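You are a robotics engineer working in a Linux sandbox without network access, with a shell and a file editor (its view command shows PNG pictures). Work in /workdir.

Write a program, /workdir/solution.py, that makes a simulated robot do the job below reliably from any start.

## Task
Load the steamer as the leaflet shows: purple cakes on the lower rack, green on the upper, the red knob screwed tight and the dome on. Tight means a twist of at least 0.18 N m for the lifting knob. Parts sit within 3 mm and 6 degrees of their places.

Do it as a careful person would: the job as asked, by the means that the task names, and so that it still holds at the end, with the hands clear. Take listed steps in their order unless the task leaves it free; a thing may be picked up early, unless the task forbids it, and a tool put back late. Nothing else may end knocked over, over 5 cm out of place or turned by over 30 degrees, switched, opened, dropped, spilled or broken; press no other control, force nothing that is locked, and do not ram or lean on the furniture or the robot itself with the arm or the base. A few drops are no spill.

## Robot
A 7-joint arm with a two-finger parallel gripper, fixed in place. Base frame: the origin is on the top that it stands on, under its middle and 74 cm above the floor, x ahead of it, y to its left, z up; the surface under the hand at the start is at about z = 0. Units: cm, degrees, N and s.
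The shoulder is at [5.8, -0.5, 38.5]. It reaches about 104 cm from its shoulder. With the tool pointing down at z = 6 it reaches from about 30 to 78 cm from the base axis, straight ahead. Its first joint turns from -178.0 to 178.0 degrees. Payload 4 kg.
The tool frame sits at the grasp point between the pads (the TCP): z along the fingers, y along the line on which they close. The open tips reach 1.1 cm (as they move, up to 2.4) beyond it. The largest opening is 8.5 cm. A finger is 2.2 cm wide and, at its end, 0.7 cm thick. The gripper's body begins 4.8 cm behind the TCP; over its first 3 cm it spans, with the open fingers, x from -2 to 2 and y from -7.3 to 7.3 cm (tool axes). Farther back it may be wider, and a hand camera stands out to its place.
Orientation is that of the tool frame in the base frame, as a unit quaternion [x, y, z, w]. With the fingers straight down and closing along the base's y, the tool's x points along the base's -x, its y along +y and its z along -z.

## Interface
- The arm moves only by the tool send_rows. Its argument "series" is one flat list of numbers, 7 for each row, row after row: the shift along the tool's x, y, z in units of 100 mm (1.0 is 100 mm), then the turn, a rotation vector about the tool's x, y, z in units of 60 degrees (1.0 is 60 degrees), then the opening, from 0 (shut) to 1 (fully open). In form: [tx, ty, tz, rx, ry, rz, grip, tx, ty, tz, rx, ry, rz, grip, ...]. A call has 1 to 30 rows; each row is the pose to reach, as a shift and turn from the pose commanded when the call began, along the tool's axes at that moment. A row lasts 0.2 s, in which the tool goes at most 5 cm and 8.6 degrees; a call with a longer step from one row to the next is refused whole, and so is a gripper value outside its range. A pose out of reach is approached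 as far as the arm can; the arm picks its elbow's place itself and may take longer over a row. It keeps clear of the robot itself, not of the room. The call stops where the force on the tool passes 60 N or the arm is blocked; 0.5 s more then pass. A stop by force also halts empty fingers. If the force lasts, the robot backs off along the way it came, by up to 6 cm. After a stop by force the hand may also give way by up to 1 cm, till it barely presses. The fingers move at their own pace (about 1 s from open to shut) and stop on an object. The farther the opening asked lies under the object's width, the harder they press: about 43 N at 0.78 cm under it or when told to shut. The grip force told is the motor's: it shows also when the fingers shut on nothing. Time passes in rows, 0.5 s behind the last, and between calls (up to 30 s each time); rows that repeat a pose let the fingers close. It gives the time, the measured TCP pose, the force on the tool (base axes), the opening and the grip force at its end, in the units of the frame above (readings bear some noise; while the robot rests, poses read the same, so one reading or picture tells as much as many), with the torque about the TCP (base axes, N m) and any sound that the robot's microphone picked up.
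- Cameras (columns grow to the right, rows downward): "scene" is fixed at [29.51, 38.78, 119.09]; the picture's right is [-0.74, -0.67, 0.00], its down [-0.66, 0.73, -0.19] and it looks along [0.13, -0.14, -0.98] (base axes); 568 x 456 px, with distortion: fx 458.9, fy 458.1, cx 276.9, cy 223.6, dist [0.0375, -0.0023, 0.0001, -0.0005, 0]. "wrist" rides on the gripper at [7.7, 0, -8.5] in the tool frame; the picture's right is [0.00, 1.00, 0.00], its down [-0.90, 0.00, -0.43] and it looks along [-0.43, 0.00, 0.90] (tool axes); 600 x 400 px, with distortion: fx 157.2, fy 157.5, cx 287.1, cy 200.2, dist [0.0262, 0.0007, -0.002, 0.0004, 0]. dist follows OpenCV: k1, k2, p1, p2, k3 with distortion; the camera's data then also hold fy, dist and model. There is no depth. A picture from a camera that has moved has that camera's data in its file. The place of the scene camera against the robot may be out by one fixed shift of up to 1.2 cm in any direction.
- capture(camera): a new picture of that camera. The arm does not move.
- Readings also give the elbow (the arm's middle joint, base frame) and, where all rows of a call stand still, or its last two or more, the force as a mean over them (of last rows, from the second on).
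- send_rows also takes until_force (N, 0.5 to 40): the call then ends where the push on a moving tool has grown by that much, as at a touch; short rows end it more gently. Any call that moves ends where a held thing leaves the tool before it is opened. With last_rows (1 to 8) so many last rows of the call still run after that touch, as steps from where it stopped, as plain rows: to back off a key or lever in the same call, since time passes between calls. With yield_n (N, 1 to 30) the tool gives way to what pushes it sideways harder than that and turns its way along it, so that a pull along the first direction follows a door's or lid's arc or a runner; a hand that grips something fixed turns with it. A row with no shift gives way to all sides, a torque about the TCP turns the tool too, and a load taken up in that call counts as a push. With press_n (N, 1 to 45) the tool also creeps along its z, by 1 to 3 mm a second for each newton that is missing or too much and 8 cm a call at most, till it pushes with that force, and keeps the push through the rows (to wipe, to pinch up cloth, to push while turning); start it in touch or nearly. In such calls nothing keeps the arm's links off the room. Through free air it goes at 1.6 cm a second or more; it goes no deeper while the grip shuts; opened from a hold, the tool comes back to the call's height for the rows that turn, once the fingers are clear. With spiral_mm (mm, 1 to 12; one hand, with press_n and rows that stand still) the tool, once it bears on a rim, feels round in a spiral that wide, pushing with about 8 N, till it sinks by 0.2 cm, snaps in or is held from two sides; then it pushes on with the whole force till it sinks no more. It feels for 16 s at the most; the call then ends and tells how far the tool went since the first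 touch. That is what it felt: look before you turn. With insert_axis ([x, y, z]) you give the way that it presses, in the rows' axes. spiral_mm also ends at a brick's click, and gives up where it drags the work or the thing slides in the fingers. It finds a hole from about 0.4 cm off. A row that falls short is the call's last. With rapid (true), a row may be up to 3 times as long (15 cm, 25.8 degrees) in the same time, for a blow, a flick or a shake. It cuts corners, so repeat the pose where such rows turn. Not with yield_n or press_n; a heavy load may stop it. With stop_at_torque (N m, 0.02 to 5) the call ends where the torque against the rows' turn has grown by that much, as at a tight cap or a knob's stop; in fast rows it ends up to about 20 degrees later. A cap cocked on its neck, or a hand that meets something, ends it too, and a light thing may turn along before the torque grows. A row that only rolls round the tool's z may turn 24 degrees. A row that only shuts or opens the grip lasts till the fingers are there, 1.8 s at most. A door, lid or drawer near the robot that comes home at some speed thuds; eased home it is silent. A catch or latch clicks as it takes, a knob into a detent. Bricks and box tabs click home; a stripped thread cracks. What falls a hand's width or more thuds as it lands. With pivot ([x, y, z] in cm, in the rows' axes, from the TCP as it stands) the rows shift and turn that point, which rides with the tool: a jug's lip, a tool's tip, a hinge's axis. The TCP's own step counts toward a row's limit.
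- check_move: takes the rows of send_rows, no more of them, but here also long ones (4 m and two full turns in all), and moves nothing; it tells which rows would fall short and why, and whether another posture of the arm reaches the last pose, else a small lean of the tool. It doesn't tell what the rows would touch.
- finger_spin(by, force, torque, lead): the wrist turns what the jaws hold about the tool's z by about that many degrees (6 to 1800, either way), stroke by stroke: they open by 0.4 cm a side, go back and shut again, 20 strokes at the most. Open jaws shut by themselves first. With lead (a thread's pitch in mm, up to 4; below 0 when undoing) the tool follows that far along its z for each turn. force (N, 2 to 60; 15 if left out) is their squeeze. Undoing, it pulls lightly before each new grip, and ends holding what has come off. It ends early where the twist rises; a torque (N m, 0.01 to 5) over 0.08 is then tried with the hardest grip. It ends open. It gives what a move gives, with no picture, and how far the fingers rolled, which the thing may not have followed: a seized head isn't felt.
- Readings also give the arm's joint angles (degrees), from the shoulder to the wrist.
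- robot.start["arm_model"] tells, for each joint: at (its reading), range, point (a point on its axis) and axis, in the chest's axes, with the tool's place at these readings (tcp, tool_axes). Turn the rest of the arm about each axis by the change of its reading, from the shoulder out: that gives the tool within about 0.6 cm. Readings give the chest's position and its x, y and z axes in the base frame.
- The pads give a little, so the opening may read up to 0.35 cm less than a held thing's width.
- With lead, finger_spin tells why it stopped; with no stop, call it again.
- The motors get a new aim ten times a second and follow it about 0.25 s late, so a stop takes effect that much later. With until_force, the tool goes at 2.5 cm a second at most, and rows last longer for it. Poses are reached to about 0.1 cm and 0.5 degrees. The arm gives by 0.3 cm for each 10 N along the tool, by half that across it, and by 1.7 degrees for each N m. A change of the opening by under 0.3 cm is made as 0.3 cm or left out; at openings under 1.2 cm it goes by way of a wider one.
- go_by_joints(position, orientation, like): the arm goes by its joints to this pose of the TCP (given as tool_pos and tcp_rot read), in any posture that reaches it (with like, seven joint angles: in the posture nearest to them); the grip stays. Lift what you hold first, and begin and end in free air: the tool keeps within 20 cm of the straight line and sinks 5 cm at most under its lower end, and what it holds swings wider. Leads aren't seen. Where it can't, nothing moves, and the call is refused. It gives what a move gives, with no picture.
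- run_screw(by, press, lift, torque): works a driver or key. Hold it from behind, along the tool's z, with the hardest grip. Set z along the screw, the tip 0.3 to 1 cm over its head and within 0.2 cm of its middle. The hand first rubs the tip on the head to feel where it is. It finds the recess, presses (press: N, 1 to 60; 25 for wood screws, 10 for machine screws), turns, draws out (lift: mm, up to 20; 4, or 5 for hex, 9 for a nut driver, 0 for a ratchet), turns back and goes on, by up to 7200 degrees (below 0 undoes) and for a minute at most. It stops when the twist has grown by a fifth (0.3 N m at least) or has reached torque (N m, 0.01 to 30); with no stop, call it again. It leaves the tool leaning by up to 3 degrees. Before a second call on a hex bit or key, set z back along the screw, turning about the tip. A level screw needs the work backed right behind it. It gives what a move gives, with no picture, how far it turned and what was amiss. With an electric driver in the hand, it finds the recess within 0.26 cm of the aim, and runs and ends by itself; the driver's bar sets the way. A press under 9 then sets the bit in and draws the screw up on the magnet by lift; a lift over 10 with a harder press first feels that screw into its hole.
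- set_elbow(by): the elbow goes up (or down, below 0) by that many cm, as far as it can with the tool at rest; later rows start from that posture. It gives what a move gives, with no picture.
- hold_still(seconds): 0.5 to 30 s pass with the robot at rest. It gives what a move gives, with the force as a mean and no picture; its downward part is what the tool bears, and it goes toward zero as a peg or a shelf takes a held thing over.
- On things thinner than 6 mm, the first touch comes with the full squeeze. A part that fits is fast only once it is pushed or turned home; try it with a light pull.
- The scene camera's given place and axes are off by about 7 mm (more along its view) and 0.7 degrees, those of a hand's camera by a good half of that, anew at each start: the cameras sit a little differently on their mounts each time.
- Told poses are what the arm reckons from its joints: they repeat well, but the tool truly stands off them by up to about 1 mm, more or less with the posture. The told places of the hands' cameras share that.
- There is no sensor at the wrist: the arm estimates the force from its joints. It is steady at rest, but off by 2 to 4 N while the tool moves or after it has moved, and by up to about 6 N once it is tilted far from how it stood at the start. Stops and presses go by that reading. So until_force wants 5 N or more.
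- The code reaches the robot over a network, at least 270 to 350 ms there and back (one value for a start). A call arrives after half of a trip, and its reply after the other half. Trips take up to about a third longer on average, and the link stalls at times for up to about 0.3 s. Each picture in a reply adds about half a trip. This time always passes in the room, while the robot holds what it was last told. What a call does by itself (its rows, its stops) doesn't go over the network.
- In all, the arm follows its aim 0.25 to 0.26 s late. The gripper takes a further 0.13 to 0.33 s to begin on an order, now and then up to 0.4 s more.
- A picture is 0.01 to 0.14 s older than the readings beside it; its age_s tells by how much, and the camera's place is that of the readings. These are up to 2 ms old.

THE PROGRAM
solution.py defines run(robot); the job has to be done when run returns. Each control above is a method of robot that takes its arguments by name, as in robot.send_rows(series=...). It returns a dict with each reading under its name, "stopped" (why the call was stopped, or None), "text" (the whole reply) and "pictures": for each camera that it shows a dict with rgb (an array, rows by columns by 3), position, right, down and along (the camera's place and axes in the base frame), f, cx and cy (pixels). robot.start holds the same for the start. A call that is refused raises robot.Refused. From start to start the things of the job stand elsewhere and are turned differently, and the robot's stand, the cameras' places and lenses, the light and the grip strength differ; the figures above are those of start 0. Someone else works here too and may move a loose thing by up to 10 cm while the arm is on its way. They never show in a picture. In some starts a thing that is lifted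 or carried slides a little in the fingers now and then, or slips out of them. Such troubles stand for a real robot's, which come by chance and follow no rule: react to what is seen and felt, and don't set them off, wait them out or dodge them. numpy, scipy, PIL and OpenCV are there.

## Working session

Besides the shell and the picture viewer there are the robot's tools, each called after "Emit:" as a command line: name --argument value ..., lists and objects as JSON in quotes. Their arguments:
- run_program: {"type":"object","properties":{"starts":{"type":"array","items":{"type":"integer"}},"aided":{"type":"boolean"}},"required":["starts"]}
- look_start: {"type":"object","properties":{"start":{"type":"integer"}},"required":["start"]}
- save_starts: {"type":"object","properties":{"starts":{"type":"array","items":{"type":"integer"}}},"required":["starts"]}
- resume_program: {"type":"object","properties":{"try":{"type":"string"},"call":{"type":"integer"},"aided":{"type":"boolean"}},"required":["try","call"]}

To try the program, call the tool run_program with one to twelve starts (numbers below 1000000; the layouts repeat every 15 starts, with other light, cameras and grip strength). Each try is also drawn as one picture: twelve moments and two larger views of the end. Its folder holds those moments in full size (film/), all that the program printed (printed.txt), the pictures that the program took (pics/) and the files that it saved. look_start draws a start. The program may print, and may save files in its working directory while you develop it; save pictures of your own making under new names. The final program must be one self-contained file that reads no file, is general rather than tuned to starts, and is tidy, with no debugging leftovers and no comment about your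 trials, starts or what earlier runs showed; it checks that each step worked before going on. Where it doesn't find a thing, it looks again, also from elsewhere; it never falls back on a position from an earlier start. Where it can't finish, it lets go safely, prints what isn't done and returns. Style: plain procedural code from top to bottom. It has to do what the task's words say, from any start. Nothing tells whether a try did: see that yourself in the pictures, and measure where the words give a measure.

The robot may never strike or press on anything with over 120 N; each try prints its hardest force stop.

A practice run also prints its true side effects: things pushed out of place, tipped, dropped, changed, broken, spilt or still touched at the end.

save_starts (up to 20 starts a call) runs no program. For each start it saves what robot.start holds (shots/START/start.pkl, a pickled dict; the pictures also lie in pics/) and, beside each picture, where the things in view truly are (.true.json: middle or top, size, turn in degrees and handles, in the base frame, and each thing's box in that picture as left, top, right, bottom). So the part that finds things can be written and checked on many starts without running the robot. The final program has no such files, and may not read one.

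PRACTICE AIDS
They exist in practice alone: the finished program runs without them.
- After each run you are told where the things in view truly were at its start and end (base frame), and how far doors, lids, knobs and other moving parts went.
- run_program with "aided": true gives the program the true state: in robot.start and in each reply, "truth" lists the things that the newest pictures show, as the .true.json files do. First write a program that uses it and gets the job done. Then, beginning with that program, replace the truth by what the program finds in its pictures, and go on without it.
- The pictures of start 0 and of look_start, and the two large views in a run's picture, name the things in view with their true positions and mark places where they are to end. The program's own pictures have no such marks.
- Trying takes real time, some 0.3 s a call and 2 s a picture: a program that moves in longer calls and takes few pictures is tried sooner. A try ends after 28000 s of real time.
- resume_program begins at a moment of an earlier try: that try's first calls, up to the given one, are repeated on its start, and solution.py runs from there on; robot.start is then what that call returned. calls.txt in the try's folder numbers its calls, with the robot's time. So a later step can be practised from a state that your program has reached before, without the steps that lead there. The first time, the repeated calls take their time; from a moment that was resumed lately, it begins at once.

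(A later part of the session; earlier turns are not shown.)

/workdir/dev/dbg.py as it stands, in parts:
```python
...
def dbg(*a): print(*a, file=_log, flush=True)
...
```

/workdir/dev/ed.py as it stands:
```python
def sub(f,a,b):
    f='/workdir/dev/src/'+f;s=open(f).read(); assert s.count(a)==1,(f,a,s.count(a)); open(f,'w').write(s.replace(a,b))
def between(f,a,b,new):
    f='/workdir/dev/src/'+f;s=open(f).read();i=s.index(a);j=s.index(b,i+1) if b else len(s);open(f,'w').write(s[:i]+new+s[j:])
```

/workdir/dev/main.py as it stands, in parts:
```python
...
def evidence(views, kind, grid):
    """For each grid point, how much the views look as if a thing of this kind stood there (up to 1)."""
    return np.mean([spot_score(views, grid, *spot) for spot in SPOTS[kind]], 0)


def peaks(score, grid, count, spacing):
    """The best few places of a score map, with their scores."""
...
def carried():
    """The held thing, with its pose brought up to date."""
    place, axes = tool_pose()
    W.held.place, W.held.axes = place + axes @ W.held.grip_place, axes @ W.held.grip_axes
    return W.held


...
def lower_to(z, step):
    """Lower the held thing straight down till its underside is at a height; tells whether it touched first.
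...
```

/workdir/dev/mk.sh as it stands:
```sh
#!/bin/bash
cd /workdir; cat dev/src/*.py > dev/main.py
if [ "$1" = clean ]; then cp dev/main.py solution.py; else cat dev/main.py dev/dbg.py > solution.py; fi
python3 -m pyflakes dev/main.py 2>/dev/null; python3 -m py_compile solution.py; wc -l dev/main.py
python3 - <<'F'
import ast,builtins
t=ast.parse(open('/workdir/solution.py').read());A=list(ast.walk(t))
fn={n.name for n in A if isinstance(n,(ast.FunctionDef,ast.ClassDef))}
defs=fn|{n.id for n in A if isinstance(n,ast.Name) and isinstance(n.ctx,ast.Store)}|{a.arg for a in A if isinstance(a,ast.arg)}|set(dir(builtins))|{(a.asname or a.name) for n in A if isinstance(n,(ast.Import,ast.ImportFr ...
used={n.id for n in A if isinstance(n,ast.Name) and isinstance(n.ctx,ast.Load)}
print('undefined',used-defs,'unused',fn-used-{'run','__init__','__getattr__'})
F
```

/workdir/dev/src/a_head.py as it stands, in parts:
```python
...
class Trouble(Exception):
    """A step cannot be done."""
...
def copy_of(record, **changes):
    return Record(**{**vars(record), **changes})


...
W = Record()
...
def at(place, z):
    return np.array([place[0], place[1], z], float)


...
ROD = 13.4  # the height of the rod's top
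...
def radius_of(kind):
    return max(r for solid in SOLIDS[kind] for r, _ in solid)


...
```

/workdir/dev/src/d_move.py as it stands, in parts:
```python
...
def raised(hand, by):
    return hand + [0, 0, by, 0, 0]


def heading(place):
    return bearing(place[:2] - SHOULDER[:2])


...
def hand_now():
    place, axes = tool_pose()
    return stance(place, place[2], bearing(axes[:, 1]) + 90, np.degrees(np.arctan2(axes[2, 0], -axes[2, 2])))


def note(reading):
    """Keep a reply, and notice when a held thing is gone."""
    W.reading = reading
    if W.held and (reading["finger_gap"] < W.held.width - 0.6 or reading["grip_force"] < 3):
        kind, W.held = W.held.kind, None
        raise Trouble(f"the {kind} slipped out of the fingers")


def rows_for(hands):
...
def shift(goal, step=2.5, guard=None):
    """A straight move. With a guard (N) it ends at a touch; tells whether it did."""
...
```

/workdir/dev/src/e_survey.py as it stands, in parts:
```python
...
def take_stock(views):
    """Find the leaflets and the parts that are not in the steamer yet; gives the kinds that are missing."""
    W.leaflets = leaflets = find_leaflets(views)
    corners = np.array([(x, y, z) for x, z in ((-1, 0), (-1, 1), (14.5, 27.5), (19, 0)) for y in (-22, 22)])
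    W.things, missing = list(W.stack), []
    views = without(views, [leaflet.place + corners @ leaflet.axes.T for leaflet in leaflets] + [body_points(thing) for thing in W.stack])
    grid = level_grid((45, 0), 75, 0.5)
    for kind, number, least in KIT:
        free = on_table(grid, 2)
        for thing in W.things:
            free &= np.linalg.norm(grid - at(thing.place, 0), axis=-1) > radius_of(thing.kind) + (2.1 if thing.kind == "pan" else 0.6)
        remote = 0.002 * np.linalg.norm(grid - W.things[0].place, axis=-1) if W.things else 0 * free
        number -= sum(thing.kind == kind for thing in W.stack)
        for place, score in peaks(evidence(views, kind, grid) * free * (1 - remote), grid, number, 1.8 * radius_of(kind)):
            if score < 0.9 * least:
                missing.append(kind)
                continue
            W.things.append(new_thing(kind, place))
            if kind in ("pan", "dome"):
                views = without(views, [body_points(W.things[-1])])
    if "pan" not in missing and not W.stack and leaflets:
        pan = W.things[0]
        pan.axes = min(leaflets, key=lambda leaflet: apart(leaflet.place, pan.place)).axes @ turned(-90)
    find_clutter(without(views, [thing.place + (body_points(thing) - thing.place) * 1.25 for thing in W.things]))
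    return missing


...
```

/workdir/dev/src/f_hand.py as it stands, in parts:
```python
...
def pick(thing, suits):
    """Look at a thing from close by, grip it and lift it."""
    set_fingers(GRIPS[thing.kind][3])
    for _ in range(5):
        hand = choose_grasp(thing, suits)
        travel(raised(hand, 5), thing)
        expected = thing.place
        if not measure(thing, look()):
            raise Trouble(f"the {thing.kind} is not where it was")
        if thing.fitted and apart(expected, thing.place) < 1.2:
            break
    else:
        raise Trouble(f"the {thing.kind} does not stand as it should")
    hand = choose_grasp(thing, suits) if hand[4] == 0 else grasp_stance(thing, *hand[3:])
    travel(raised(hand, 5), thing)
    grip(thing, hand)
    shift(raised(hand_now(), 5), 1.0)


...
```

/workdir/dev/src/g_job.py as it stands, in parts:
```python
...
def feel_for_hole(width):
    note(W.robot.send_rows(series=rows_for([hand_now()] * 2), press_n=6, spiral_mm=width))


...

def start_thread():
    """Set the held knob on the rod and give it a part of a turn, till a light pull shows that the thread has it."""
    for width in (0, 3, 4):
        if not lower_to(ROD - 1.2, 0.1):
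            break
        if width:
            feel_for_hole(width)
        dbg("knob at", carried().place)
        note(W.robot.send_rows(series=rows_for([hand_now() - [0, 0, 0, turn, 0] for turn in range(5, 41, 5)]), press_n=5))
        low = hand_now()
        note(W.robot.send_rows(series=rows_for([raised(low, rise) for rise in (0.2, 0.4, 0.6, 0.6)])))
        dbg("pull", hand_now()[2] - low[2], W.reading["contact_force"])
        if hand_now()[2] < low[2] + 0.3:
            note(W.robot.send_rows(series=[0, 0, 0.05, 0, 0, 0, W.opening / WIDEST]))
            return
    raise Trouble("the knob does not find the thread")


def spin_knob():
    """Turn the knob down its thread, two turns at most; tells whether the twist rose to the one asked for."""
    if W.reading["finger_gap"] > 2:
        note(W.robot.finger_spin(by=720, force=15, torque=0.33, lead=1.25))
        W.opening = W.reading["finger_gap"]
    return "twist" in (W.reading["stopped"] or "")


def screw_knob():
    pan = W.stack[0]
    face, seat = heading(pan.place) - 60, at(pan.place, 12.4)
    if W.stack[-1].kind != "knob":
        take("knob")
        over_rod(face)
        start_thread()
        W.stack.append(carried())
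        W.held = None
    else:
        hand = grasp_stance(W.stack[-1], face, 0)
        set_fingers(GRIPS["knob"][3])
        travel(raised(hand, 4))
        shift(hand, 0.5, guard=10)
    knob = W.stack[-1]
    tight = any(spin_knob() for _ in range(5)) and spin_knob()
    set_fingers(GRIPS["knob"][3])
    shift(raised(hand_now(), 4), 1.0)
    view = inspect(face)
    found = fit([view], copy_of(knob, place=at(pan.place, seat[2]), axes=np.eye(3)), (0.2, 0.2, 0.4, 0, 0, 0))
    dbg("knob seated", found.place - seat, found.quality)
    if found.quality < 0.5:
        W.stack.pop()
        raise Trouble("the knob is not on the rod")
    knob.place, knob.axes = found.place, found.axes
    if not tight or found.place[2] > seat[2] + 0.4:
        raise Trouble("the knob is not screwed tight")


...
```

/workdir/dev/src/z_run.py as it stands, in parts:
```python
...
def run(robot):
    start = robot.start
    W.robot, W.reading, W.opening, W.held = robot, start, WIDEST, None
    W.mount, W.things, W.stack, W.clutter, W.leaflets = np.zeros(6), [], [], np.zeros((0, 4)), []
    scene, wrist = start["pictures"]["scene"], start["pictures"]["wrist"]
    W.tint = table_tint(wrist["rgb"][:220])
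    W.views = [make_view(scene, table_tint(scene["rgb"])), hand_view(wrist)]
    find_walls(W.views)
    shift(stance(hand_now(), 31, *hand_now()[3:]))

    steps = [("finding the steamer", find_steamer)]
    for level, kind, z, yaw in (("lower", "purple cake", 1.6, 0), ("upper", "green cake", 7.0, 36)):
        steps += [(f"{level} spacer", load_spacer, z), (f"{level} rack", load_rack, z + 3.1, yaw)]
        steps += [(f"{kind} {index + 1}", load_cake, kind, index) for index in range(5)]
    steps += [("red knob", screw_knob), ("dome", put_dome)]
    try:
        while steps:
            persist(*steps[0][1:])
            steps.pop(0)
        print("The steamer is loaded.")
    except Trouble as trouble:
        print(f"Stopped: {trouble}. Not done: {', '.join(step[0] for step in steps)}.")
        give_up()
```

```bash
cd /workdir/dev && python3 - <<'F'
from ed import *
between('g_job.py','def start_thread():','def spin_knob','''def start_thread():
    """Set the held knob on the rod and give it a part of a turn, till a light pull shows that the thread has it."""
    for width in (0, 3, 4):
        if not lower_to(ROD - 1.2, 0.1):
            break
        if width:
            feel_for_hole(width)
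        start = hand_now()
        dbg("knob at", carried().place)
        note(W.robot.send_rows(series=rows_for([start - [0, 0, 0, turn, 0] for turn in range(5, 41, 5)]), press_n=5))
        low = hand_now()
        note(W.robot.send_rows(series=rows_for([raised(low, rise) for rise in (0.2, 0.4, 0.6, 0.7, 0.7)])))
        dbg("pull", hand_now()[2] - low[2], W.reading["contact_force"])
        if hand_now()[2] < low[2] + 0.16:
            note(W.robot.send_rows(series=rows_for([raised(hand_now(), -0.5)])))
            return
        shift(raised(start, 0.4))
    raise Trouble("the knob does not find the thread")


''')
sub('g_job.py','face, seat = heading(pan.place) - 60, at(pan.place, 12.4)','face, seat = heading(pan.place) - 20, at(pan.place, 12.4)')
F
./mk.sh; grep -E "twist|opened|lifting|knob" /workdir/runs/021_start15/*.txt | grep -v trace | cut -c1-250 | head
```

```text
1472 dev/main.py
undefined set() unused {'_restore'}
```

```bash
cd /workdir/dev && python3 - <<'F'
from ed import *
sub('f_hand.py','''    else:
        raise Trouble(f"the {thing.kind} does not stand as it should")''','''    else:
        W.doubted.append(copy_of(thing))
        raise Trouble(f"the {thing.kind} does not stand as it should")''')
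sub('e_survey.py','''        number -= sum(thing.kind == kind for thing in W.stack)
        for place, score in peaks(evidence(views, kind, grid) * free * (1 - remote), grid, number, 1.8 * radius_of(kind)):''','''        doubts = sum(np.linalg.norm(grid - thing.place, axis=-1) < 3 for thing in W.doubted if thing.kind == kind)
        scores = evidence(views, kind, grid) * free * (1 - remote) * 0.75 ** doubts
        number -= sum(thing.kind == kind for thing in W.stack)
        for place, score in peaks(scores, grid, number, 1.8 * radius_of(kind)):''')
sub('z_run.py','''    W.mount, W.things, W.stack, W.clutter, W.leaflets = np.zeros(6), [], [], np.zeros((0, 4)), []
''','''    W.mount, W.clutter = np.zeros(6), np.zeros((0, 4))
    W.things, W.stack, W.doubted, W.leaflets = [], [], [], []
''')
F
./mk.sh
```

```text
1476 dev/main.py
undefined set() unused {'_restore'}
```

Emit:
run_program --starts '[21,26,27,28,29,30,31,32,33,34,35,37]' --aided true

```text
start 21: the program ran to its end; ended at 1165 s after 383 calls; force stops 0; side effects: none; picture: runs/023_start21/film.png
truly, at the start (base frame, cm): spacer tube middle [39.7, -21.3, 1.6], turned -52.0 degrees; steaming rack middle [57.6, -25.2, 1.2], turned 177.0 degrees; purple cake cup middle [3.1, -26.0, 1.9], turned 85.0 degrees; purple cake cup middle [18.0, -22.0, 1.9], turned 115.0 degrees; purple cake cup middle [69.7, -41.5, 1.9], turned 158.0 degrees; purple cake cup middle [26.5, -12.1, 1.9], turned -111.0 degrees; purple cake cup middle [9.7, -30.3, 1.9], turned -2.0 degrees; spacer tube middle [33.0, -17.1, 1.6], turned -126.0 degrees; steaming rack middle [55.6, -44.8, 1.2], turned 180.0 degrees; green cake cup middle [49.9, -10.0, 1.9], turned 30.0 degrees; green cake cup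 middle [69.8, -49.5, 1.9], turned 21.0 degrees; green cake cup middle [-4.1, -24.8, 1.9], turned 12.0 degrees; green cake cup middle [10.0, -37.5, 1.9], turned 119.0 degrees; green cake cup middle [64.8, -11.4, 1.9], turned 10.0 degrees; glass dome middle [-1.0, -54.0, 7.6], turned -1.0 degrees; lifting knob middle [16.2, -48.4, 1.2], turned -88.0 degrees
truly, at the end (base frame, cm): spacer tube middle [32.2, -36.6, 3.2], turned -76.0 degrees; steaming rack middle [57.6, -25.2, 1.2], turned 177.0 degrees; purple cake cup middle [3.1, -26.0, 1.9], turned 85.0 degrees; purple cake cup middle [18.0, -22.0, 1.9], turned 115.0 degrees; purple cake cup middle [69.7, -41.5, 1.9], turned 158.0 degrees; purple cake cup middle [26.5, -12.1, 1.9], turned -111.0 degrees; purple cake cup middle [9.7, -30.3, 1.9], turned -2.0 degrees; spacer tube middle [32.2, -36.5, 6.3], turned -157.0 degrees; steaming rack middle [54.1, -43.9, 1.2], turned -165.0 degrees; green cake cup middle [49.9, -10.0, 1.9], turned 30.0 degrees; green cake cup middle [69.8, -49.5, 1.9], turned 21.0 degrees; green cake cup middle [-4.1, -24.8, 1.9], turned 12.0 degrees; green cake cup middle [10.0, -37.5, 1.9], turned 119.0 degrees; green cake cup middle [64.8, -11.4, 1.9], turned 10.0 degrees; glass dome middle [-1.0, -54.0, 7.6], turned -1.0 degrees; lifting knob middle [16.2, -48.4, 1.2], turned -88.0 degrees
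Trouble: the spacer slipped out of the fingers.
Trouble: the rack does not go on the rod.
Trouble: the rack does not go on the rod.
Trouble: the rack does not go on the rod.
Trouble: the rack does not go on the rod.
Trouble: the rack does not go on the rod.
Trouble: the rack does not go on the rod.
Stopped: a step failed again and again. Not done: lower rack, purple cake 1, purple cake 2, purple cake 3, purple cake 4, purple cake 5, upper spacer, upper rack, green cake 1, green cake 2, green cake 3, green cake 4, green cake 5, red knob, dome.

start 26: the program ran to its end; ended at 1119 s after 479 calls; force stops 0; side effects: none; picture: runs/023_start26/film.png
truly, at the start (base frame, cm): spacer tube middle [32.4, 14.4, 1.6], turned -87.0 degrees; steaming rack middle [57.0, 21.7, 1.2], turned -135.0 degrees; purple cake cup middle [25.0, 1.3, 1.9], turned 130.0 degrees; purple cake cup middle [30.3, -26.5, 1.9], turned 123.0 degrees; purple cake cup middle [65.9, 44.5, 1.9], turned -97.0 degrees; purple cake cup middle [24.7, -21.0, 1.9], turned -85.0 degrees; purple cake cup middle [35.4, -18.8, 1.9], turned 68.0 degrees; spacer tube middle [37.5, 23.7, 1.6], turned -136.0 degrees; steaming rack middle [71.0, 7.7, 1.2], turned -135.0 degrees; green cake cup middle [44.0, 41.8, 1.9], turned 63.0 degrees; green cake cup middle [71.3, 27.5, 1.9], turned 116.0 degrees; green cake cup middle [13.6, -24.5, 1.9], turned -116.0 degrees; green cake cup middle [20.2, -33.8, 1.9], turned 46.0 degrees; green cake cup middle [95.1, 5.4, 1.9], turned -171.0 degrees; glass dome middle [43.3, -33.9, 7.6], turned -132.0 degrees; lifting knob middle [47.8, 29.8, 1.2], turned -55.0 degrees
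truly, at the end (base frame, cm): steaming rack middle [48.9, -3.6, 11.2], turned -172.0 degrees; purple cake cup middle [48.0, 2.0, 5.3], turned 45.0 degrees; steaming rack middle [48.9, -3.5, 5.8], turned -135.0 degrees; green cake cup middle [44.9, 0.5, 10.7], turned 44.0 degrees; green cake cup middle [51.4, 1.4, 10.7], turned 45.0 degrees; green cake cup middle [43.7, -6.0, 10.7], turned -136.0 degrees; green cake cup middle [54.3, -4.5, 10.7], turned 44.0 degrees; green cake cup middle [49.6, -9.1, 10.7], turned -134.0 degrees; glass dome middle [48.9, -3.5, 11.0], turned -94.0 degrees; steamer pan middle [48.8, -3.5, 6.7], turned -135.0 degrees; leaflet middle [74.7, -16.7, 13.3], turned -135.0 degrees
The steamer is loaded.

start 27: the program ran to its end; ended at 1108 s after 486 calls; force stops 0; side effects: none; picture: runs/023_start27/film.png
truly, at the start (base frame, cm): spacer tube middle [43.6, 10.4, 1.6], turned -165.0 degrees; steaming rack middle [56.7, 20.0, 1.2], turned -135.0 degrees; purple cake cup middle [24.2, -3.3, 1.9], turned -136.0 degrees; purple cake cup middle [26.2, -18.1, 1.9], turned -102.0 degrees; purple cake cup middle [75.1, 27.8, 1.9], turned -102.0 degrees; purple cake cup middle [33.4, 10.6, 1.9], turned -142.0 degrees; purple cake cup middle [14.2, -24.0, 1.9], turned 36.0 degrees; spacer tube middle [38.5, 15.6, 1.6], turned -3.0 degrees; steaming rack middle [71.0, 7.7, 1.2], turned -135.0 degrees; green cake cup middle [67.9, 38.3, 1.9], turned -68.0 degrees; green cake cup middle [87.1, 12.2, 1.9], turned -51.0 degrees; green cake cup middle [14.7, -5.9, 1.9], turned -23.0 degrees; green cake cup middle [20.9, -33.4, 1.9], turned 47.0 degrees; green cake cup middle [41.6, 37.1, 1.9], turned 22.0 degrees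; glass dome middle [38.2, -27.6, 7.6], turned -135.0 degrees; lifting knob middle [32.3, -14.8, 1.2], turned -37.0 degrees
truly, at the end (base frame, cm): steaming rack middle [48.9, -3.4, 5.8], turned -136.0 degrees; purple cake cup middle [48.0, 2.1, 5.3], turned -135.0 degrees; purple cake cup middle [43.3, -2.6, 5.3], turned 44.0 degrees; steaming rack middle [48.9, -3.5, 11.2], turned -172.0 degrees; green cake cup middle [49.6, -9.1, 10.7], turned -135.0 degrees; green cake cup middle [44.9, 0.5, 10.7], turned 45.0 degrees; green cake cup middle [51.4, 1.5, 10.7], turned 44.0 degrees; green cake cup middle [43.8, -6.0, 10.7], turned 45.0 degrees; green cake cup middle [54.3, -4.4, 10.7], turned 43.0 degrees; glass dome middle [48.9, -3.6, 11.0], turned -99.0 degrees; lifting knob middle [48.8, -3.5, 13.6], turned -173.0 degrees; steamer pan middle [48.8, -3.5, 6.7], turned -135.0 degrees; leaflet middle [74.7, -16.7, 13.3], turned -135.0 degrees
The steamer is loaded.

start 28: the program ran to its end; ended at 1546 s after 670 calls; force stops 0; side effects: none; picture: runs/023_start28/film.png
truly, at the start (base frame, cm): spacer tube middle [43.8, 12.5, 1.6], turned 139.0 degrees; steaming rack middle [47.0, 34.4, 1.2], turned -44.0 degrees; purple cake cup middle [25.8, -4.9, 1.9], turned -146.0 degrees; purple cake cup middle [26.7, -16.2, 1.9], turned 48.0 degrees; purple cake cup middle [62.3, 39.8, 1.9], turned -34.0 degrees; purple cake cup middle [31.2, 18.6, 1.9], turned -81.0 degrees; purple cake cup middle [32.1, -8.8, 1.9], turned 38.0 degrees; spacer tube middle [35.3, 13.8, 1.6], turned 72.0 degrees; steaming rack middle [74.5, 11.2, 1.2], turned -135.0 degrees; green cake cup middle [62.8, 29.6, 1.9], turned -127.0 degrees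; green cake cup middle [90.5, 17.5, 1.9], turned -138.0 degrees; green cake cup middle [17.4, -12.6, 1.9], turned -68.0 degrees; green cake cup middle [17.9, -25.5, 1.9], turned -57.0 degrees; green cake cup middle [81.4, 24.9, 1.9], turned 47.0 degrees; glass dome middle [41.8, -27.8, 7.6], turned -179.0 degrees; lifting knob middle [33.6, 3.5, 1.2], turned 89.0 degrees
truly, at the end (base frame, cm): steaming rack middle [53.7, -0.7, 11.2], turned -111.0 degrees; purple cake cup middle [48.5, 1.2, 5.3], turned 32.0 degrees; purple cake cup middle [59.0, 0.5, 5.3], turned -146.0 degrees; purple cake cup middle [54.0, 4.7, 5.3], turned 35.0 degrees; steaming rack middle [53.7, -0.8, 5.8], turned -148.0 degrees; green cake cup middle [57.2, 3.4, 10.7], turned -144.0 degrees; green cake cup middle [50.7, 3.8, 10.7], turned -145.0 degrees; green cake cup middle [48.3, -2.3, 10.7], turned 32.0 degrees; green cake cup middle [53.4, -6.3, 10.7], turned 34.0 degrees; green cake cup middle [58.8, -2.9, 10.7], turned 34.0 degrees; glass dome middle [53.8, -0.8, 11.0], turned -143.0 degrees; lifting knob middle [53.6, -0.8, 13.6], turned 4.0 degrees; steamer pan middle [53.6, -0.8, 6.7], turned -147.0 degrees; leaflet middle [81.3, -10.0, 13.3], turned -135.0 degrees
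Trouble: the pan cannot be measured.
Trouble: the pan cannot be measured.
Trouble: the knob is not screwed tight.
The steamer is loaded.

start 29: the program ran to its end; ended at 1143 s after 526 calls; force stops 0; side effects: none; picture: runs/023_start29/film.png
truly, at the start (base frame, cm): spacer tube middle [41.7, 16.6, 1.6], turned 27.0 degrees; steaming rack middle [50.8, 36.4, 1.2], turned -38.0 degrees; purple cake cup middle [28.6, 0.6, 1.9], turned 173.0 degrees; purple cake cup middle [40.4, -16.5, 1.9], turned -119.0 degrees; purple cake cup middle [66.5, 44.9, 1.9], turned -91.0 degrees; purple cake cup middle [35.3, -10.3, 1.9], turned -108.0 degrees; purple cake cup middle [32.9, 10.2, 1.9], turned -95.0 degrees; spacer tube middle [60.8, -11.6, 1.6], turned 166.0 degrees; steaming rack middle [74.5, 11.2, 1.2], turned -135.0 degrees; green cake cup middle [69.1, 28.3, 1.9], turned -112.0 degrees; green cake cup middle [77.8, 26.3, 1.9], turned -151.0 degrees; green cake cup middle [23.0, -13.8, 1.9], turned -13.0 degrees; green cake cup middle [16.8, -23.3, 1.9], turned 129.0 degrees; green cake cup middle [60.6, 25.0, 1.9], turned 104.0 degrees; glass dome middle [47.3, -30.5, 7.6], turned -131.0 degrees; lifting knob middle [37.0, 21.7, 1.2], turned -95.0 degrees
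truly, at the end (base frame, cm): steaming rack middle [52.1, 0.3, 11.2], turned -99.0 degrees; purple cake cup middle [46.7, 1.0, 5.3], turned -137.0 degrees; purple cake cup middle [51.2, 5.7, 5.3], turned -133.0 degrees; steaming rack middle [52.2, 0.2, 5.8], turned -135.0 degrees; green cake cup middle [57.7, -0.8, 10.7], turned -134.0 degrees; green cake cup middle [48.2, 4.1, 10.7], turned -136.0 degrees; green cake cup middle [47.1, -2.4, 10.7], turned 44.0 degrees; green cake cup middle [53.0, -5.4, 10.7], turned -137.0 degrees; green cake cup middle [54.7, 5.2, 10.7], turned 44.0 degrees; glass dome middle [52.3, 0.3, 11.0], turned -94.0 degrees; lifting knob middle [52.1, 0.2, 13.6], turned -175.0 degrees; steamer pan middle [52.1, 0.2, 6.7], turned -135.0 degrees; leaflet middle [77.8, -13.8, 13.3], turned -135.0 degrees
Trouble: the cake does not go into its hole.
The steamer is loaded.

start 30: the program ran to its end; ended at 1183 s after 519 calls; force stops 0; side effects: none; picture: runs/023_start30/film.png
truly, at the start (base frame, cm): spacer tube middle [44.9, 20.1, 1.6], turned 22.0 degrees; steaming rack middle [60.5, 30.6, 1.2], turned -132.0 degrees; purple cake cup middle [35.0, 24.5, 1.9], turned 173.0 degrees; purple cake cup middle [30.2, 9.6, 1.9], turned -36.0 degrees; purple cake cup middle [82.8, 41.2, 1.9], turned 161.0 degrees; purple cake cup middle [33.2, 0.7, 1.9], turned 55.0 degrees; purple cake cup middle [24.3, -24.3, 1.9], turned 102.0 degrees; spacer tube middle [64.9, 0.6, 1.6], turned 74.0 degrees; steaming rack middle [74.5, 18.3, 1.2], turned -135.0 degrees; green cake cup middle [38.4, 37.6, 1.9], turned 73.0 degrees; green cake cup middle [97.1, 18.4, 1.9], turned 28.0 degrees; green cake cup middle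 [20.6, 4.3, 1.9], turned -157.0 degrees; green cake cup middle [28.6, -11.7, 1.9], turned -52.0 degrees; green cake cup middle [86.7, 27.6, 1.9], turned 59.0 degrees; glass dome middle [44.5, -20.6, 7.6], turned -130.0 degrees; lifting knob middle [39.5, 17.8, 1.2], turned -143.0 degrees
truly, at the end (base frame, cm): steaming rack middle [52.3, 7.1, 11.2], turned -172.0 degrees; purple cake cup middle [51.3, 12.6, 5.3], turned 45.0 degrees; steaming rack middle [52.3, 7.1, 5.8], turned -136.0 degrees; green cake cup middle [57.7, 6.1, 10.7], turned 45.0 degrees; green cake cup middle [53.0, 1.5, 10.7], turned 45.0 degrees; green cake cup middle [47.2, 4.6, 10.7], turned -137.0 degrees; green cake cup middle [54.8, 12.0, 10.7], turned 45.0 degrees; green cake cup middle [48.3, 11.1, 10.7], turned 46.0 degrees; glass dome middle [52.4, 7.1, 11.0], turned -93.0 degrees; lifting knob middle [52.2, 7.1, 13.6], turned 141.0 degrees; steamer pan middle [52.2, 7.1, 6.7], turned -135.0 degrees; leaflet middle [78.3, -6.1, 13.3], turned -135.0 degrees
Trouble: there is no room to grip the spacer.
The steamer is loaded.

start 31: the program ran to its end; ended at 1072 s after 490 calls; force stops 0; side effects: none; picture: runs/023_start31/film.png
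truly, at the start (base frame, cm): spacer tube middle [57.2, -11.4, 1.6], turned -143.0 degrees; steaming rack middle [67.2, -25.3, 1.2], turned 178.0 degrees; purple cake cup middle [30.9, -21.1, 1.9], turned 166.0 degrees; purple cake cup middle [12.7, -23.3, 1.9], turned -98.0 degrees; purple cake cup middle [83.2, -32.7, 1.9], turned -95.0 degrees; purple cake cup middle [49.5, -20.0, 1.9], turned 2.0 degrees; purple cake cup middle [39.8, -9.3, 1.9], turned 44.0 degrees; spacer tube middle [18.3, -21.5, 1.6], turned -174.0 degrees; steaming rack middle [66.0, -44.1, 1.2], turned 179.0 degrees; green cake cup middle [75.8, -7.8, 1.9], turned -163.0 degrees; green cake cup middle [82.6, -52.4, 1.9], turned -115.0 degrees; green cake cup middle [23.7, -18.1, 1.9], turned -179.0 degrees; green cake cup middle [0.4, -32.7, 1.9], turned 0.0 degrees; green cake cup middle [81.6, -44.4, 1.9], turned -91.0 degrees; glass dome middle [14.9, -52.0, 7.6], turned 148.0 degrees; lifting knob middle [46.6, -14.2, 1.2], turned -84.0 degrees
truly, at the end (base frame, cm): steaming rack middle [42.1, -37.0, 11.2], turned 144.0 degrees; purple cake cup middle [45.3, -32.5, 5.3], turned 0.0 degrees; steaming rack middle [42.1, -37.0, 5.8], turned 180.0 degrees; green cake cup middle [45.4, -41.5, 10.7], turned -179.0 degrees; green cake cup middle [36.7, -35.2, 10.7], turned -179.0 degrees; green cake cup middle [42.0, -31.4, 10.7], turned -179.0 degrees; green cake cup middle [47.4, -35.3, 10.7], turned -1.0 degrees; green cake cup middle [38.7, -41.6, 10.7], turned -179.0 degrees; glass dome middle [42.0, -37.1, 11.0], turned -177.0 degrees; steamer pan middle [42.0, -37.0, 6.7], turned 180.0 degrees; leaflet middle [51.0, -64.7, 13.3], turned 180.0 degrees
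The steamer is loaded.

start 32: the program ran to its end; ended at 1279 s after 569 calls; force stops 0; side effects: none; picture: runs/023_start32/film.png
truly, at the start (base frame, cm): spacer tube middle [39.7, 27.4, 1.6], turned -72.0 degrees; steaming rack middle [57.0, 28.7, 1.2], turned -135.0 degrees; purple cake cup middle [23.3, 18.4, 1.9], turned -132.0 degrees; purple cake cup middle [33.8, 18.2, 1.9], turned 56.0 degrees; purple cake cup middle [48.8, 42.0, 1.9], turned 115.0 degrees; purple cake cup middle [22.7, 2.6, 1.9], turned 161.0 degrees; purple cake cup middle [25.7, -15.2, 1.9], turned -127.0 degrees; spacer tube middle [45.3, 20.3, 1.6], turned -17.0 degrees; steaming rack middle [69.7, 14.8, 1.2], turned -131.0 degrees; green cake cup middle [66.9, 39.2, 1.9], turned -137.0 degrees; green cake cup middle [74.7, 31.5, 1.9], turned 177.0 degrees; green cake cup middle [15.5, -4.9, 1.9], turned -40.0 degrees; green cake cup middle [19.2, -29.8, 1.9], turned 126.0 degrees; green cake cup middle [63.4, 50.5, 1.9], turned 104.0 degrees; glass dome middle [38.6, -22.6, 7.6], turned -132.0 degrees; lifting knob middle [30.7, -5.8, 1.2], turned -67.0 degrees
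truly, at the end (base frame, cm): steaming rack middle [48.9, 3.9, 11.2], turned -174.0 degrees; purple cake cup middle [48.1, 9.3, 5.3], turned 43.0 degrees; steaming rack middle [48.8, 3.9, 5.8], turned -137.0 degrees; green cake cup middle [54.3, 2.7, 10.7], turned -136.0 degrees; green cake cup middle [43.8, 1.6, 10.7], turned -136.0 degrees; green cake cup middle [51.5, 8.8, 10.7], turned 41.0 degrees; green cake cup middle [45.0, 8.1, 10.7], turned -139.0 degrees; green cake cup middle [49.5, -1.7, 10.7], turned 45.0 degrees; glass dome middle [48.8, 3.8, 11.0], turned -93.0 degrees; lifting knob middle [48.8, 3.9, 13.6], turned -106.0 degrees; steamer pan middle [48.8, 3.9, 6.7], turned -138.0 degrees; leaflet middle [74.7, -9.6, 13.3], turned -135.0 degrees
Trouble: the fingers did not get hold of the purple cake.
Trouble: a move was cut short.
Trouble: a move was cut short.
The steamer is loaded.

start 33: the program ran to its end; ended at 1092 s after 493 calls; force stops 0; side effects: none; picture: runs/023_start33/film.png
truly, at the start (base frame, cm): spacer tube middle [24.1, 22.2, 1.6], turned -90.0 degrees; steaming rack middle [64.0, 42.9, 1.2], turned -135.0 degrees; purple cake cup middle [42.1, 29.3, 1.9], turned -172.0 degrees; purple cake cup middle [32.1, 5.2, 1.9], turned -116.0 degrees; purple cake cup middle [73.7, 58.4, 1.9], turned -161.0 degrees; purple cake cup middle [33.1, 18.2, 1.9], turned 169.0 degrees; purple cake cup middle [38.6, 36.3, 1.9], turned 139.0 degrees; spacer tube middle [51.7, 38.6, 1.6], turned -55.0 degrees; steaming rack middle [77.6, 29.3, 1.2], turned -138.0 degrees; green cake cup middle [55.3, 53.6, 1.9], turned -118.0 degrees; green cake cup middle [90.0, 40.7, 1.9], turned -143.0 degrees; green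 cake cup middle [25.2, -12.5, 1.9], turned 130.0 degrees; green cake cup middle [29.9, -3.9, 1.9], turned -2.0 degrees; green cake cup middle [82.1, 46.6, 1.9], turned -120.0 degrees; glass dome middle [44.8, -12.7, 7.6], turned 134.0 degrees; lifting knob middle [39.9, 8.2, 1.2], turned 160.0 degrees
truly, at the end (base frame, cm): steaming rack middle [55.9, 17.8, 11.2], turned -171.0 degrees; purple cake cup middle [55.1, 23.3, 5.3], turned -137.0 degrees; purple cake cup middle [50.3, 18.7, 5.3], turned -134.0 degrees; steaming rack middle [55.9, 17.8, 5.8], turned -135.0 degrees; green cake cup middle [50.8, 15.3, 10.7], turned -135.0 degrees; green cake cup middle [52.0, 21.7, 10.7], turned -136.0 degrees; green cake cup middle [56.7, 12.2, 10.7], turned -135.0 degrees; green cake cup middle [58.5, 22.7, 10.7], turned 43.0 degrees; green cake cup middle [61.4, 16.8, 10.7], turned -135.0 degrees; glass dome middle [55.9, 17.7, 11.0], turned 171.0 degrees; lifting knob middle [55.8, 17.7, 13.6], turned 112.0 degrees; steamer pan middle [55.8, 17.7, 6.7], turned -135.0 degrees; leaflet middle [83.1, 5.3, 13.3], turned -136.0 degrees
The steamer is loaded.

start 34: the program ran to its end; ended at 1142 s after 509 calls; force stops 0; side effects: none; picture: runs/023_start34/film.png
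truly, at the start (base frame, cm): spacer tube middle [33.2, 0.5, 1.6], turned 58.0 degrees; steaming rack middle [50.8, 14.6, 1.2], turned -135.0 degrees; purple cake cup middle [17.3, 5.2, 1.9], turned -54.0 degrees; purple cake cup middle [27.0, -24.7, 1.9], turned 53.0 degrees; purple cake cup middle [52.8, 35.8, 1.9], turned 59.0 degrees; purple cake cup middle [22.7, -9.8, 1.9], turned 34.0 degrees; purple cake cup middle [30.3, 5.7, 1.9], turned 35.0 degrees; spacer tube middle [63.7, 24.6, 1.6], turned -163.0 degrees; steaming rack middle [63.2, 0.7, 1.2], turned -137.0 degrees; green cake cup middle [73.6, 24.1, 1.9], turned -118.0 degrees; green cake cup middle [79.0, 7.6, 1.9], turned -171.0 degrees; green cake cup middle [16.7, -31.1, 1.9], turned -45.0 degrees; green cake cup middle [1.6, -27.1, 1.9], turned -107.0 degrees; green cake cup middle [68.7, 14.0, 1.9], turned 37.0 degrees; glass dome middle [33.5, -42.2, 7.6], turned 127.0 degrees; lifting knob middle [24.2, 16.0, 1.2], turned 153.0 degrees
truly, at the end (base frame, cm): steaming rack middle [41.8, -10.5, 11.2], turned -171.0 degrees; purple cake cup middle [36.3, -9.8, 5.3], turned -135.0 degrees; purple cake cup middle [46.7, -8.0, 5.3], turned 45.0 degrees; purple cake cup middle [45.7, -14.6, 5.3], turned 45.0 degrees; purple cake cup middle [40.8, -5.1, 5.3], turned 44.0 degrees; steaming rack middle [41.8, -10.5, 5.8], turned -135.0 degrees; green cake cup middle [42.6, -16.2, 10.7], turned -134.0 degrees; green cake cup middle [47.2, -11.5, 10.7], turned -136.0 degrees; green cake cup middle [44.3, -5.6, 10.7], turned 47.0 degrees; green cake cup middle [37.7, -6.6, 10.7], turned 46.0 degrees; green cake cup middle [36.7, -13.2, 10.7], turned 44.0 degrees; glass dome middle [41.9,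 -10.7, 11.0], turned 168.0 degrees; lifting knob middle [41.7, -10.6, 13.6], turned 7.0 degrees; steamer pan middle [41.7, -10.6, 6.7], turned -135.0 degrees; leaflet middle [67.7, -23.8, 13.3], turned -135.0 degrees
The steamer is loaded.

start 35: the program ran to its end; ended at 1107 s after 496 calls; force stops 0; side effects: none; picture: runs/023_start35/film.png
truly, at the start (base frame, cm): spacer tube middle [33.4, 17.5, 1.6], turned 35.0 degrees; steaming rack middle [49.7, 36.8, 1.2], turned 107.0 degrees; purple cake cup middle [25.1, 1.9, 1.9], turned -159.0 degrees; purple cake cup middle [39.1, -10.0, 1.9], turned -85.0 degrees; purple cake cup middle [78.6, 36.2, 1.9], turned -43.0 degrees; purple cake cup middle [34.5, -2.2, 1.9], turned 18.0 degrees; purple cake cup middle [46.5, 17.5, 1.9], turned -148.0 degrees; spacer tube middle [41.5, 22.0, 1.6], turned -114.0 degrees; steaming rack middle [76.9, 16.2, 1.2], turned -132.0 degrees; green cake cup middle [62.9, 21.0, 1.9], turned 135.0 degrees; green cake cup middle [67.9, 40.6, 1.9], turned 129.0 degrees; green cake cup middle [39.7, 13.5, 1.9], turned -38.0 degrees; green cake cup middle [23.3, -25.1, 1.9], turned 136.0 degrees; green cake cup middle [102.7, 14.6, 1.9], turned -73.0 degrees; glass dome middle [47.0, -29.1, 7.6], turned -1.0 degrees; lifting knob middle [35.3, 7.9, 1.2], turned -58.0 degrees
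truly, at the end (base frame, cm): steaming rack middle [55.8, 3.5, 11.2], turned 45.0 degrees; purple cake cup middle [50.4, 4.5, 5.3], turned -135.0 degrees; purple cake cup middle [60.9, 6.1, 5.3], turned 45.0 degrees; purple cake cup middle [55.0, 9.2, 5.3], turned -136.0 degrees; steaming rack middle [55.9, 3.7, 5.8], turned -136.0 degrees; green cake cup middle [58.5, 8.6, 10.7], turned 45.0 degrees; green cake cup middle [61.4, 2.6, 10.7], turned 43.0 degrees; green cake cup middle [50.9, 1.1, 10.7], turned -133.0 degrees; green cake cup middle [51.9, 7.5, 10.7], turned -135.0 degrees; green cake cup middle [56.7, -2.0, 10.7], turned -135.0 degrees; glass dome middle [56.0, 3.5, 11.0], turned 38.0 degrees; lifting knob middle [55.8, 3.6, 13.6], turned -117.0 degrees; steamer pan middle [55.8, 3.6, 6.7], turned -135.0 degrees; leaflet middle [81.7, -10.0, 13.3], turned -135.0 degrees
Trouble: the cake does not sit in its hole.
The steamer is loaded.

start 37: the program ran to its end; ended at 1171 s after 520 calls; force stops 0; side effects: none; picture: runs/023_start37/film.png
truly, at the start (base frame, cm): spacer tube middle [39.5, 13.4, 1.6], turned 124.0 degrees; steaming rack middle [53.6, 27.0, 1.2], turned -146.0 degrees; purple cake cup middle [18.7, -1.0, 1.9], turned -108.0 degrees; purple cake cup middle [26.8, -19.9, 1.9], turned -91.0 degrees; purple cake cup middle [71.2, 31.8, 1.9], turned 102.0 degrees; purple cake cup middle [26.3, 11.2, 1.9], turned 138.0 degrees; purple cake cup middle [38.2, -18.8, 1.9], turned 35.0 degrees; spacer tube middle [31.6, 2.0, 1.6], turned 176.0 degrees; steaming rack middle [69.8, 7.7, 1.2], turned -133.0 degrees; green cake cup middle [50.8, 47.0, 1.9], turned -60.0 degrees; green cake cup middle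 [85.3, 11.7, 1.9], turned 118.0 degrees; green cake cup middle [31.0, -11.4, 1.9], turned -75.0 degrees; green cake cup middle [25.2, -40.2, 1.9], turned -98.0 degrees; green cake cup middle [78.1, 23.4, 1.9], turned 153.0 degrees; glass dome middle [44.8, -34.3, 7.6], turned -135.0 degrees; lifting knob middle [37.1, 8.6, 1.2], turned 166.0 degrees
truly, at the end (base frame, cm): steaming rack middle [49.8, -3.1, 11.2], turned -179.0 degrees; purple cake cup middle [44.5, -1.5, 5.3], turned -143.0 degrees; purple cake cup middle [55.0, -1.2, 5.3], turned -143.0 degrees; purple cake cup middle [49.6, 2.6, 5.3], turned -141.0 degrees; steaming rack middle [49.8, -3.0, 5.8], turned -142.0 degrees; green cake cup middle [49.9, -8.7, 10.7], turned -142.0 degrees; green cake cup middle [44.4, -4.9, 10.7], turned 38.0 degrees; green cake cup middle [53.0, 1.5, 10.7], turned -144.0 degrees; green cake cup middle [46.4, 1.3, 10.7], turned 37.0 degrees; green cake cup middle [55.1, -4.8, 10.7], turned 36.0 degrees; glass dome middle [49.8, -3.0, 11.0], turned -97.0 degrees; lifting knob middle [49.7, -3.1, 13.6], turned 92.0 degrees; steamer pan middle [49.7, -3.1, 6.7], turned -143.0 degrees; leaflet middle [75.7, -15.9, 13.3], turned -135.0 degrees
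Trouble: the green cake has slid in the fingers.
The steamer is loaded.
```

```bash
cd /workdir && python3 dev/sum.py 023 2>&1 | tail -30; echo; grep -n "TROUBLE" runs/023_start21/trace.txt | head -3; n=$(grep -n "TROUBLE" runs/023_start21/trace.txt | head -1 | cut -d: -f1); sed -n "$((n-22)),$((n+6))p" runs/023_start21/trace.txt | sed -E -e 's/\[[-0-9 ]*\] F/F/' -e 's/([0-9]\.[0-9]{2})[0-9]+/\1/g' -e 's/persist>//g' | tr -s ' ' | cut -c1-260
```

```text
  F 8 457 persist>persist>screw_knob>start_thread 8 {'press_n': 5} t815 [ 42
   dome0 z11.0 d0.1 | gree1 z10.7 d0.1 y1 | gree3 z10.7 d0.1 y-1 | gree5 z10.7 d0.0 y1 | gree7 z10.7 d0.1 y1 | gree9 z10.7 d0.1 y1 | knob0 z13.6 d0.0 | purp0 z5.3 d0.0 y1 | purp2 z5.3 d0.1 y-1 | purp4 z5.3 d0.0 y0 | purp6 z5.3 d0.1 y0 | purp8 z5.3 d0.0 y0 | tube0 z3.1 d0.0 | tube0 z8.5 d0.1 | rack0 z5.8 d0.1 y0 | rack0 z11.2 d0.1 y0
== 023_start32 ['40']
 dark [0.96 0.84] knob [13.13] [[0.01, 0.3, -0.1, 0.96]] dome [3.35] [[0.05, -0.02, 0.04, 0.14, 0.53]]
 seated n 10 max xy 0.11 yaw 3.2 minq 0.64; inspect max off 0.34 minq 0.42 yaw 3.3; measure n 22 minq 0.69; grip max 0.39 minq 0.69 spirals 0 pan 2 calib 1 setdown 5 true_rack 0
  F 11 523 persist>persist>screw_knob>start_thread 5  t988 [ 48.71   3.57  16
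   TROUBLE the fingers did not get hold of the purple cake
   TROUBLE a move was cut short
   TROUBLE a move was cut short
   dome0 z11.0 d0.1 | gree1 z10.7 d0.0 y2 | gree3 z10.7 d0.1 y-1 | gree5 z10.7 d0.1 y-1 | gree7 z10.7 d0.1 y2 | gree9 z10.7 d0.2 y3 | knob0 z13.6 d0.0 | purp0 z5.3 d0.1 y0 | purp2 z5.3 d0.0 y2 | purp4 z5.3 d0.2 y1 | purp6 z5.3 d0.1 y1 | purp8 z5.3 d0.1 y2 | tube0 z3.1 d0.1 | tube0 z8.5 d0.1 | rack0 z5.8 d0.0 y1 | rack0 z11.2 d0.1 y0
== 023_start33 ['30']
 dark [0.84 0.77] knob [13.19] [[-0.02, 0.0, -0.08, 0.95]] dome [3.43] [[-0.12, 0.21, -0.27, 1.08, 0.59]]
 seated n 10 max xy 0.10 yaw 2.6 minq 0.65; inspect max off 0.05 minq 0.51 yaw 1.5; measure n 22 minq 0.71; grip max 0.33 minq 0.62 spirals 1 pan 1 calib 1 setdown 6 true_rack 0
   dome0 z11.0 d0.0 | gree1 z10.7 d0.0 y0 | gree3 z10.7 d0.0 y-2 | gree5 z10.7 d0.1 y-1 | gree7 z10.7 d0.1 y0 | gree9 z10.7 d0.0 y0 | knob0 z13.6 d0.1 | purp0 z5.3 d0.1 y-2 | purp2 z5.3 d0.1 y-3 | purp4 z5.3 d0.1 y-2 | purp6 z5.3 d0.1 y1 | purp8 z5.3 d0.0 y-1 | tube0 z3.1 d0.1 | tube0 z8.5 d0.1 | rack0 z5.8 d0.1 y0 | rack0 z11.2 d0.1 y0
== 023_start34 ['35']
 dark [0.9 0.8] knob [13.04] [[0.04, 0.06, -0.07, 0.95]] dome [3.23] [[0.17, -0.1, 0.05, 0.13, 0.58]]
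 seated n 10 max xy 0.13 yaw 1.9 minq 0.66; inspect max off 0.14 minq 0.51 yaw 0.8; measure n 21 minq 0.58; grip max 0.56 minq 0.71 spirals 1 pan 1 calib 1 setdown 5 true_rack 0
  F 14 477 persist>persist>screw_knob>start_thread 5  t883 [ 41.65 -10.55  16
   dome0 z11.0 d0.2 | gree1 z10.7 d0.0 y-1 | gree3 z10.7 d0.1 y2 | gree5 z10.7 d0.1 y1 | gree7 z10.7 d0.0 y-1 | gree9 z10.7 d0.1 y1 | knob0 z13.6 d0.0 | purp0 z5.3 d0.1 y-0 | purp2 z5.3 d0.1 y-0 | purp4 z5.3 d0.0 y-1 | purp6 z5.3 d0.1 y-0 | purp8 z5.3 d0.2 y1 | tube0 z3.1 d0.1 | tube0 z8.5 d0.0 | rack0 z5.8 d0.2 y-0 | rack0 z11.2 d0.2 y-0
== 023_start35 ['34']
 dark [0.61 0.6 ] knob [13.09] [[-0.11, -0.06, -0.22, 0.95]] dome [3.34] [[0.16, 0.05, 0.02, 0.19, 0.57]]
 seated n 11 max xy 0.15 yaw 3.7 minq 0.38; inspect max off 0.10 minq 0.32 yaw 1.5; measure n 20 minq 0.78; grip max 0.30 minq 0.68 spirals 1 pan 1 calib 1 setdown 4 true_rack 0
   TROUBLE the cake does not sit in its hole
   dome0 z11.0 d0.2 | gree1 z10.7 d0.1 y-2 | gree3 z10.7 d0.2 y0 | gree5 z10.7 d0.0 y0 | gree7 z10.7 d0.2 y2 | gree9 z10.7 d0.1 y0 | knob0 z13.6 d0.1 | purp0 z5.3 d0.1 y-2 | purp2 z5.3 d0.1 y0 | purp4 z5.3 d0.2 y-1 | purp6 z5.3 d0.2 y0 | purp8 z5.3 d0.1 y-1 | tube0 z3.1 d0.1 | tube0 z8.5 d0.1 | rack0 z5.8 d0.2 y-1 | rack0 z11.2 d0.0 y0
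== 023_start37 ['35']
 dark [1.   0.94] knob [13.17] [[0.95, 0.48, -0.01, 0.96]] dome [3.4] [[0.13, 0.07, -0.03, 0.4, 0.55]]
 seated n 10 max xy 0.27 yaw 1.9 minq 0.56; inspect max off 0.32 minq 0.16 yaw 5.5; measure n 22 minq 0.67; grip max 0.49 minq 0.40 spirals 2 pan 2 calib 1 setdown 5 true_rack 0
  F 13 472 persist>persist>screw_knob>start_thread 5  t878 [ 48.78  -3.57  16
   TROUBLE the green cake has slid in the fingers
   dome0 z11.0 d0.2 | gree1 z10.7 d0.1 y-2 | gree3 z10.7 d0.1 y-2 | gree5 z10.7 d0.1 y-1 | gree7 z10.7 d0.2 y-0 | gree9 z10.7 d0.1 y-0 | knob0 z13.6 d0.1 | purp0 z5.3 d0.2 y1 | purp2 z5.3 d0.1 y-1 | purp4 z5.3 d0.2 y1 | purp5 z5.3 d1.7 y9 | purp6 z5.3 d0.1 y-1 | purp8 z5.3 d0.0 y1 | tube0 z3.1 d0.1 | tube0 z8.5 d0.1 | rack0 z5.8 d0.2 y-0 | rack0 z11.2 d0.1 y-1

93:TROUBLE the spacer slipped out of the fingers
189:TROUBLE the rack does not go on the rod
238:TROUBLE the rack does not go on the rod
67 load_spacer>take>pick>travel>follow>sweep 10 t141 [ 39.77 -21.46 18.62 -32.41 0.23] F [0.9, -0.4, -0.3] 4.03 0.0 
68 load_spacer>take>pick>travel>follow>sweep 4 t143 [ 39.63 -21.33 8.53 -32.27 -0.41] F [0.8, 0.2, -0.2] 4.03 0.1 
69 load_spacer>take>pick>look capture
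measure spacer [ 39.48 -20.98 0. ] [ 39.74 -21.37 0. ] 0.91
70 load_spacer>take>pick>grip>shift 1 t145 [ 39.79 -21.43 6.62 -32.27 0.08] F [0.0, 0.8, -0.7] 4.03 0.1 
71 load_spacer>take>pick>grip>shift 7 {'until_force': 10} t147 [ 39.73 -21.44 3.63 -32.41 0.08] F [1.4, 0.8, -0.2] 4.03 0.2 
72 load_spacer>take>pick>grip>set_fingers 1 t150 [ 39.72 -21.4 3.63 -32.27 0.08] F [1.4, 0.9, -0.2] 2.03 16.9 
73 load_spacer>take>pick>shift 5 t151 [ 39.72 -21.31 8.62 -32.41 -0.16] F [0.9, 0.2, -1.8] 2.03 16.3 
74 load_spacer>slide_on_rod>over_rod>inspect>travel>follow>sweep 6 t154 [ 39.7 -21.42 18.85 -32.41 0.08] F [0.4, 0.6, 0.1] 2.03 16.2 
75 load_spacer>slide_on_rod>over_rod>inspect>travel>follow>sweep set_elbow {'by': 1.34} t156 [ 39.71 -21.44 18.81 -32.41 0.08] F [0.3, 0.8, -1.3] 2.03 16.0 
76 load_spacer>slide_on_rod>over_rod>inspect>travel>follow>sweep 8 t158 [ 27.71 -30.9 18.92 -55.18 -0.1 ] F [1.5, 0.2, -0.8] 2.03 15.3 
77 load_spacer>slide_on_rod>over_rod>inspect>look capture
 TRUTH held spacer tube [-0. 0.01 2.12] tilt 0 yaw -21
inspect pan [ 31.96 -37.09 0. ] [-0.02 -0.01 0. ] 0.0 -0.0 0.84
78 load_spacer>slide_on_rod>over_rod>travel>follow>sweep 5 t160 [ 31.96 -37.04 18.81 -54.62 0.05] F [0.3, 1.4, 0.5] 2.03 15.4 
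79 load_spacer>slide_on_rod>over_rod>trust_grip>check_grip>look capture
 TRUTH held spacer tube [-0.01 -0.06 2.01] tilt 0 yaw -21
grip spacer [-0. -0. 3.63] [-0.02 0.03 0.02] 0.24 0.0 0.8
80 load_spacer>slide_on_rod>over_rod>shift 3 t163 [ 32.05 -37.11 17.8 -55.03 0.15] F [0.9, 0.1, 0.6] 2.03 16.6 
81 load_spacer>slide_on_rod>lower_to>shift 15 {'until_force': 6} t166 [ 32.06 -37.09 16.02 -55.03 0.15] F [-0.8, 0.9, 1.0] 2.03 16.7 ['stopped in row 12: the force on the tool changed by as much as was asked; the commanded pose now lies on the r']
82 load_spacer>slide_on_rod>lower_to>shift 6 {'until_force': 6} t167 [ 32.05 -37.09 15.99 -55.03 0.15] F [-0.3, 1.2, 0.4] 2.03 16.6 ['stopped in row 3: the force on the tool changed by as much as was asked; the commanded pose now lies on the ro']
83 load_spacer>slide_on_rod>feel_for_hole 2 {'press_n': 6, 'spiral_mm': 2} t173 [ 32.02 -37. 10.78 -55.03 0.15] F [0.6, 0.5, -0.2] 1.64 0.1 ['stopped in row 2: the held thing left the tool; the commanded pose is now the measured one']
TROUBLE the spacer slipped out of the fingers
84 clear_hand>look capture
85 clear_hand>set_fingers 1 t175 [ 32.02 -37. 10.79 -55.03 0.15] F [0.6, 0.5, -0.2] 2.65 0.0 
86 clear_hand>shift 8 {'until_force': 12} t178 [ 32.02 -37.02 18.08 -55.03 0.15] F [0.2, 0.4, -1.9] 2.65 0.2 
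87 set_fingers 1 t181 [ 32. -37. 18.02 -55.03 0.15] F [0.1, 0.4, -2.0] 8.48 0.0 
88 search_table>survey>travel>follow>sweep 5 t182 [ 32.08 -36.96 31.08 -55.13 0.26] F [0.1, 0.7, -1.5] 8.48 0.0 
89 search_table>survey>travel>follow>sweep 14 t186 [38.93 0.04 30.96 0.12 -9.87] F [1.7, -1.0, -1.4] 8.48 0.0 
```

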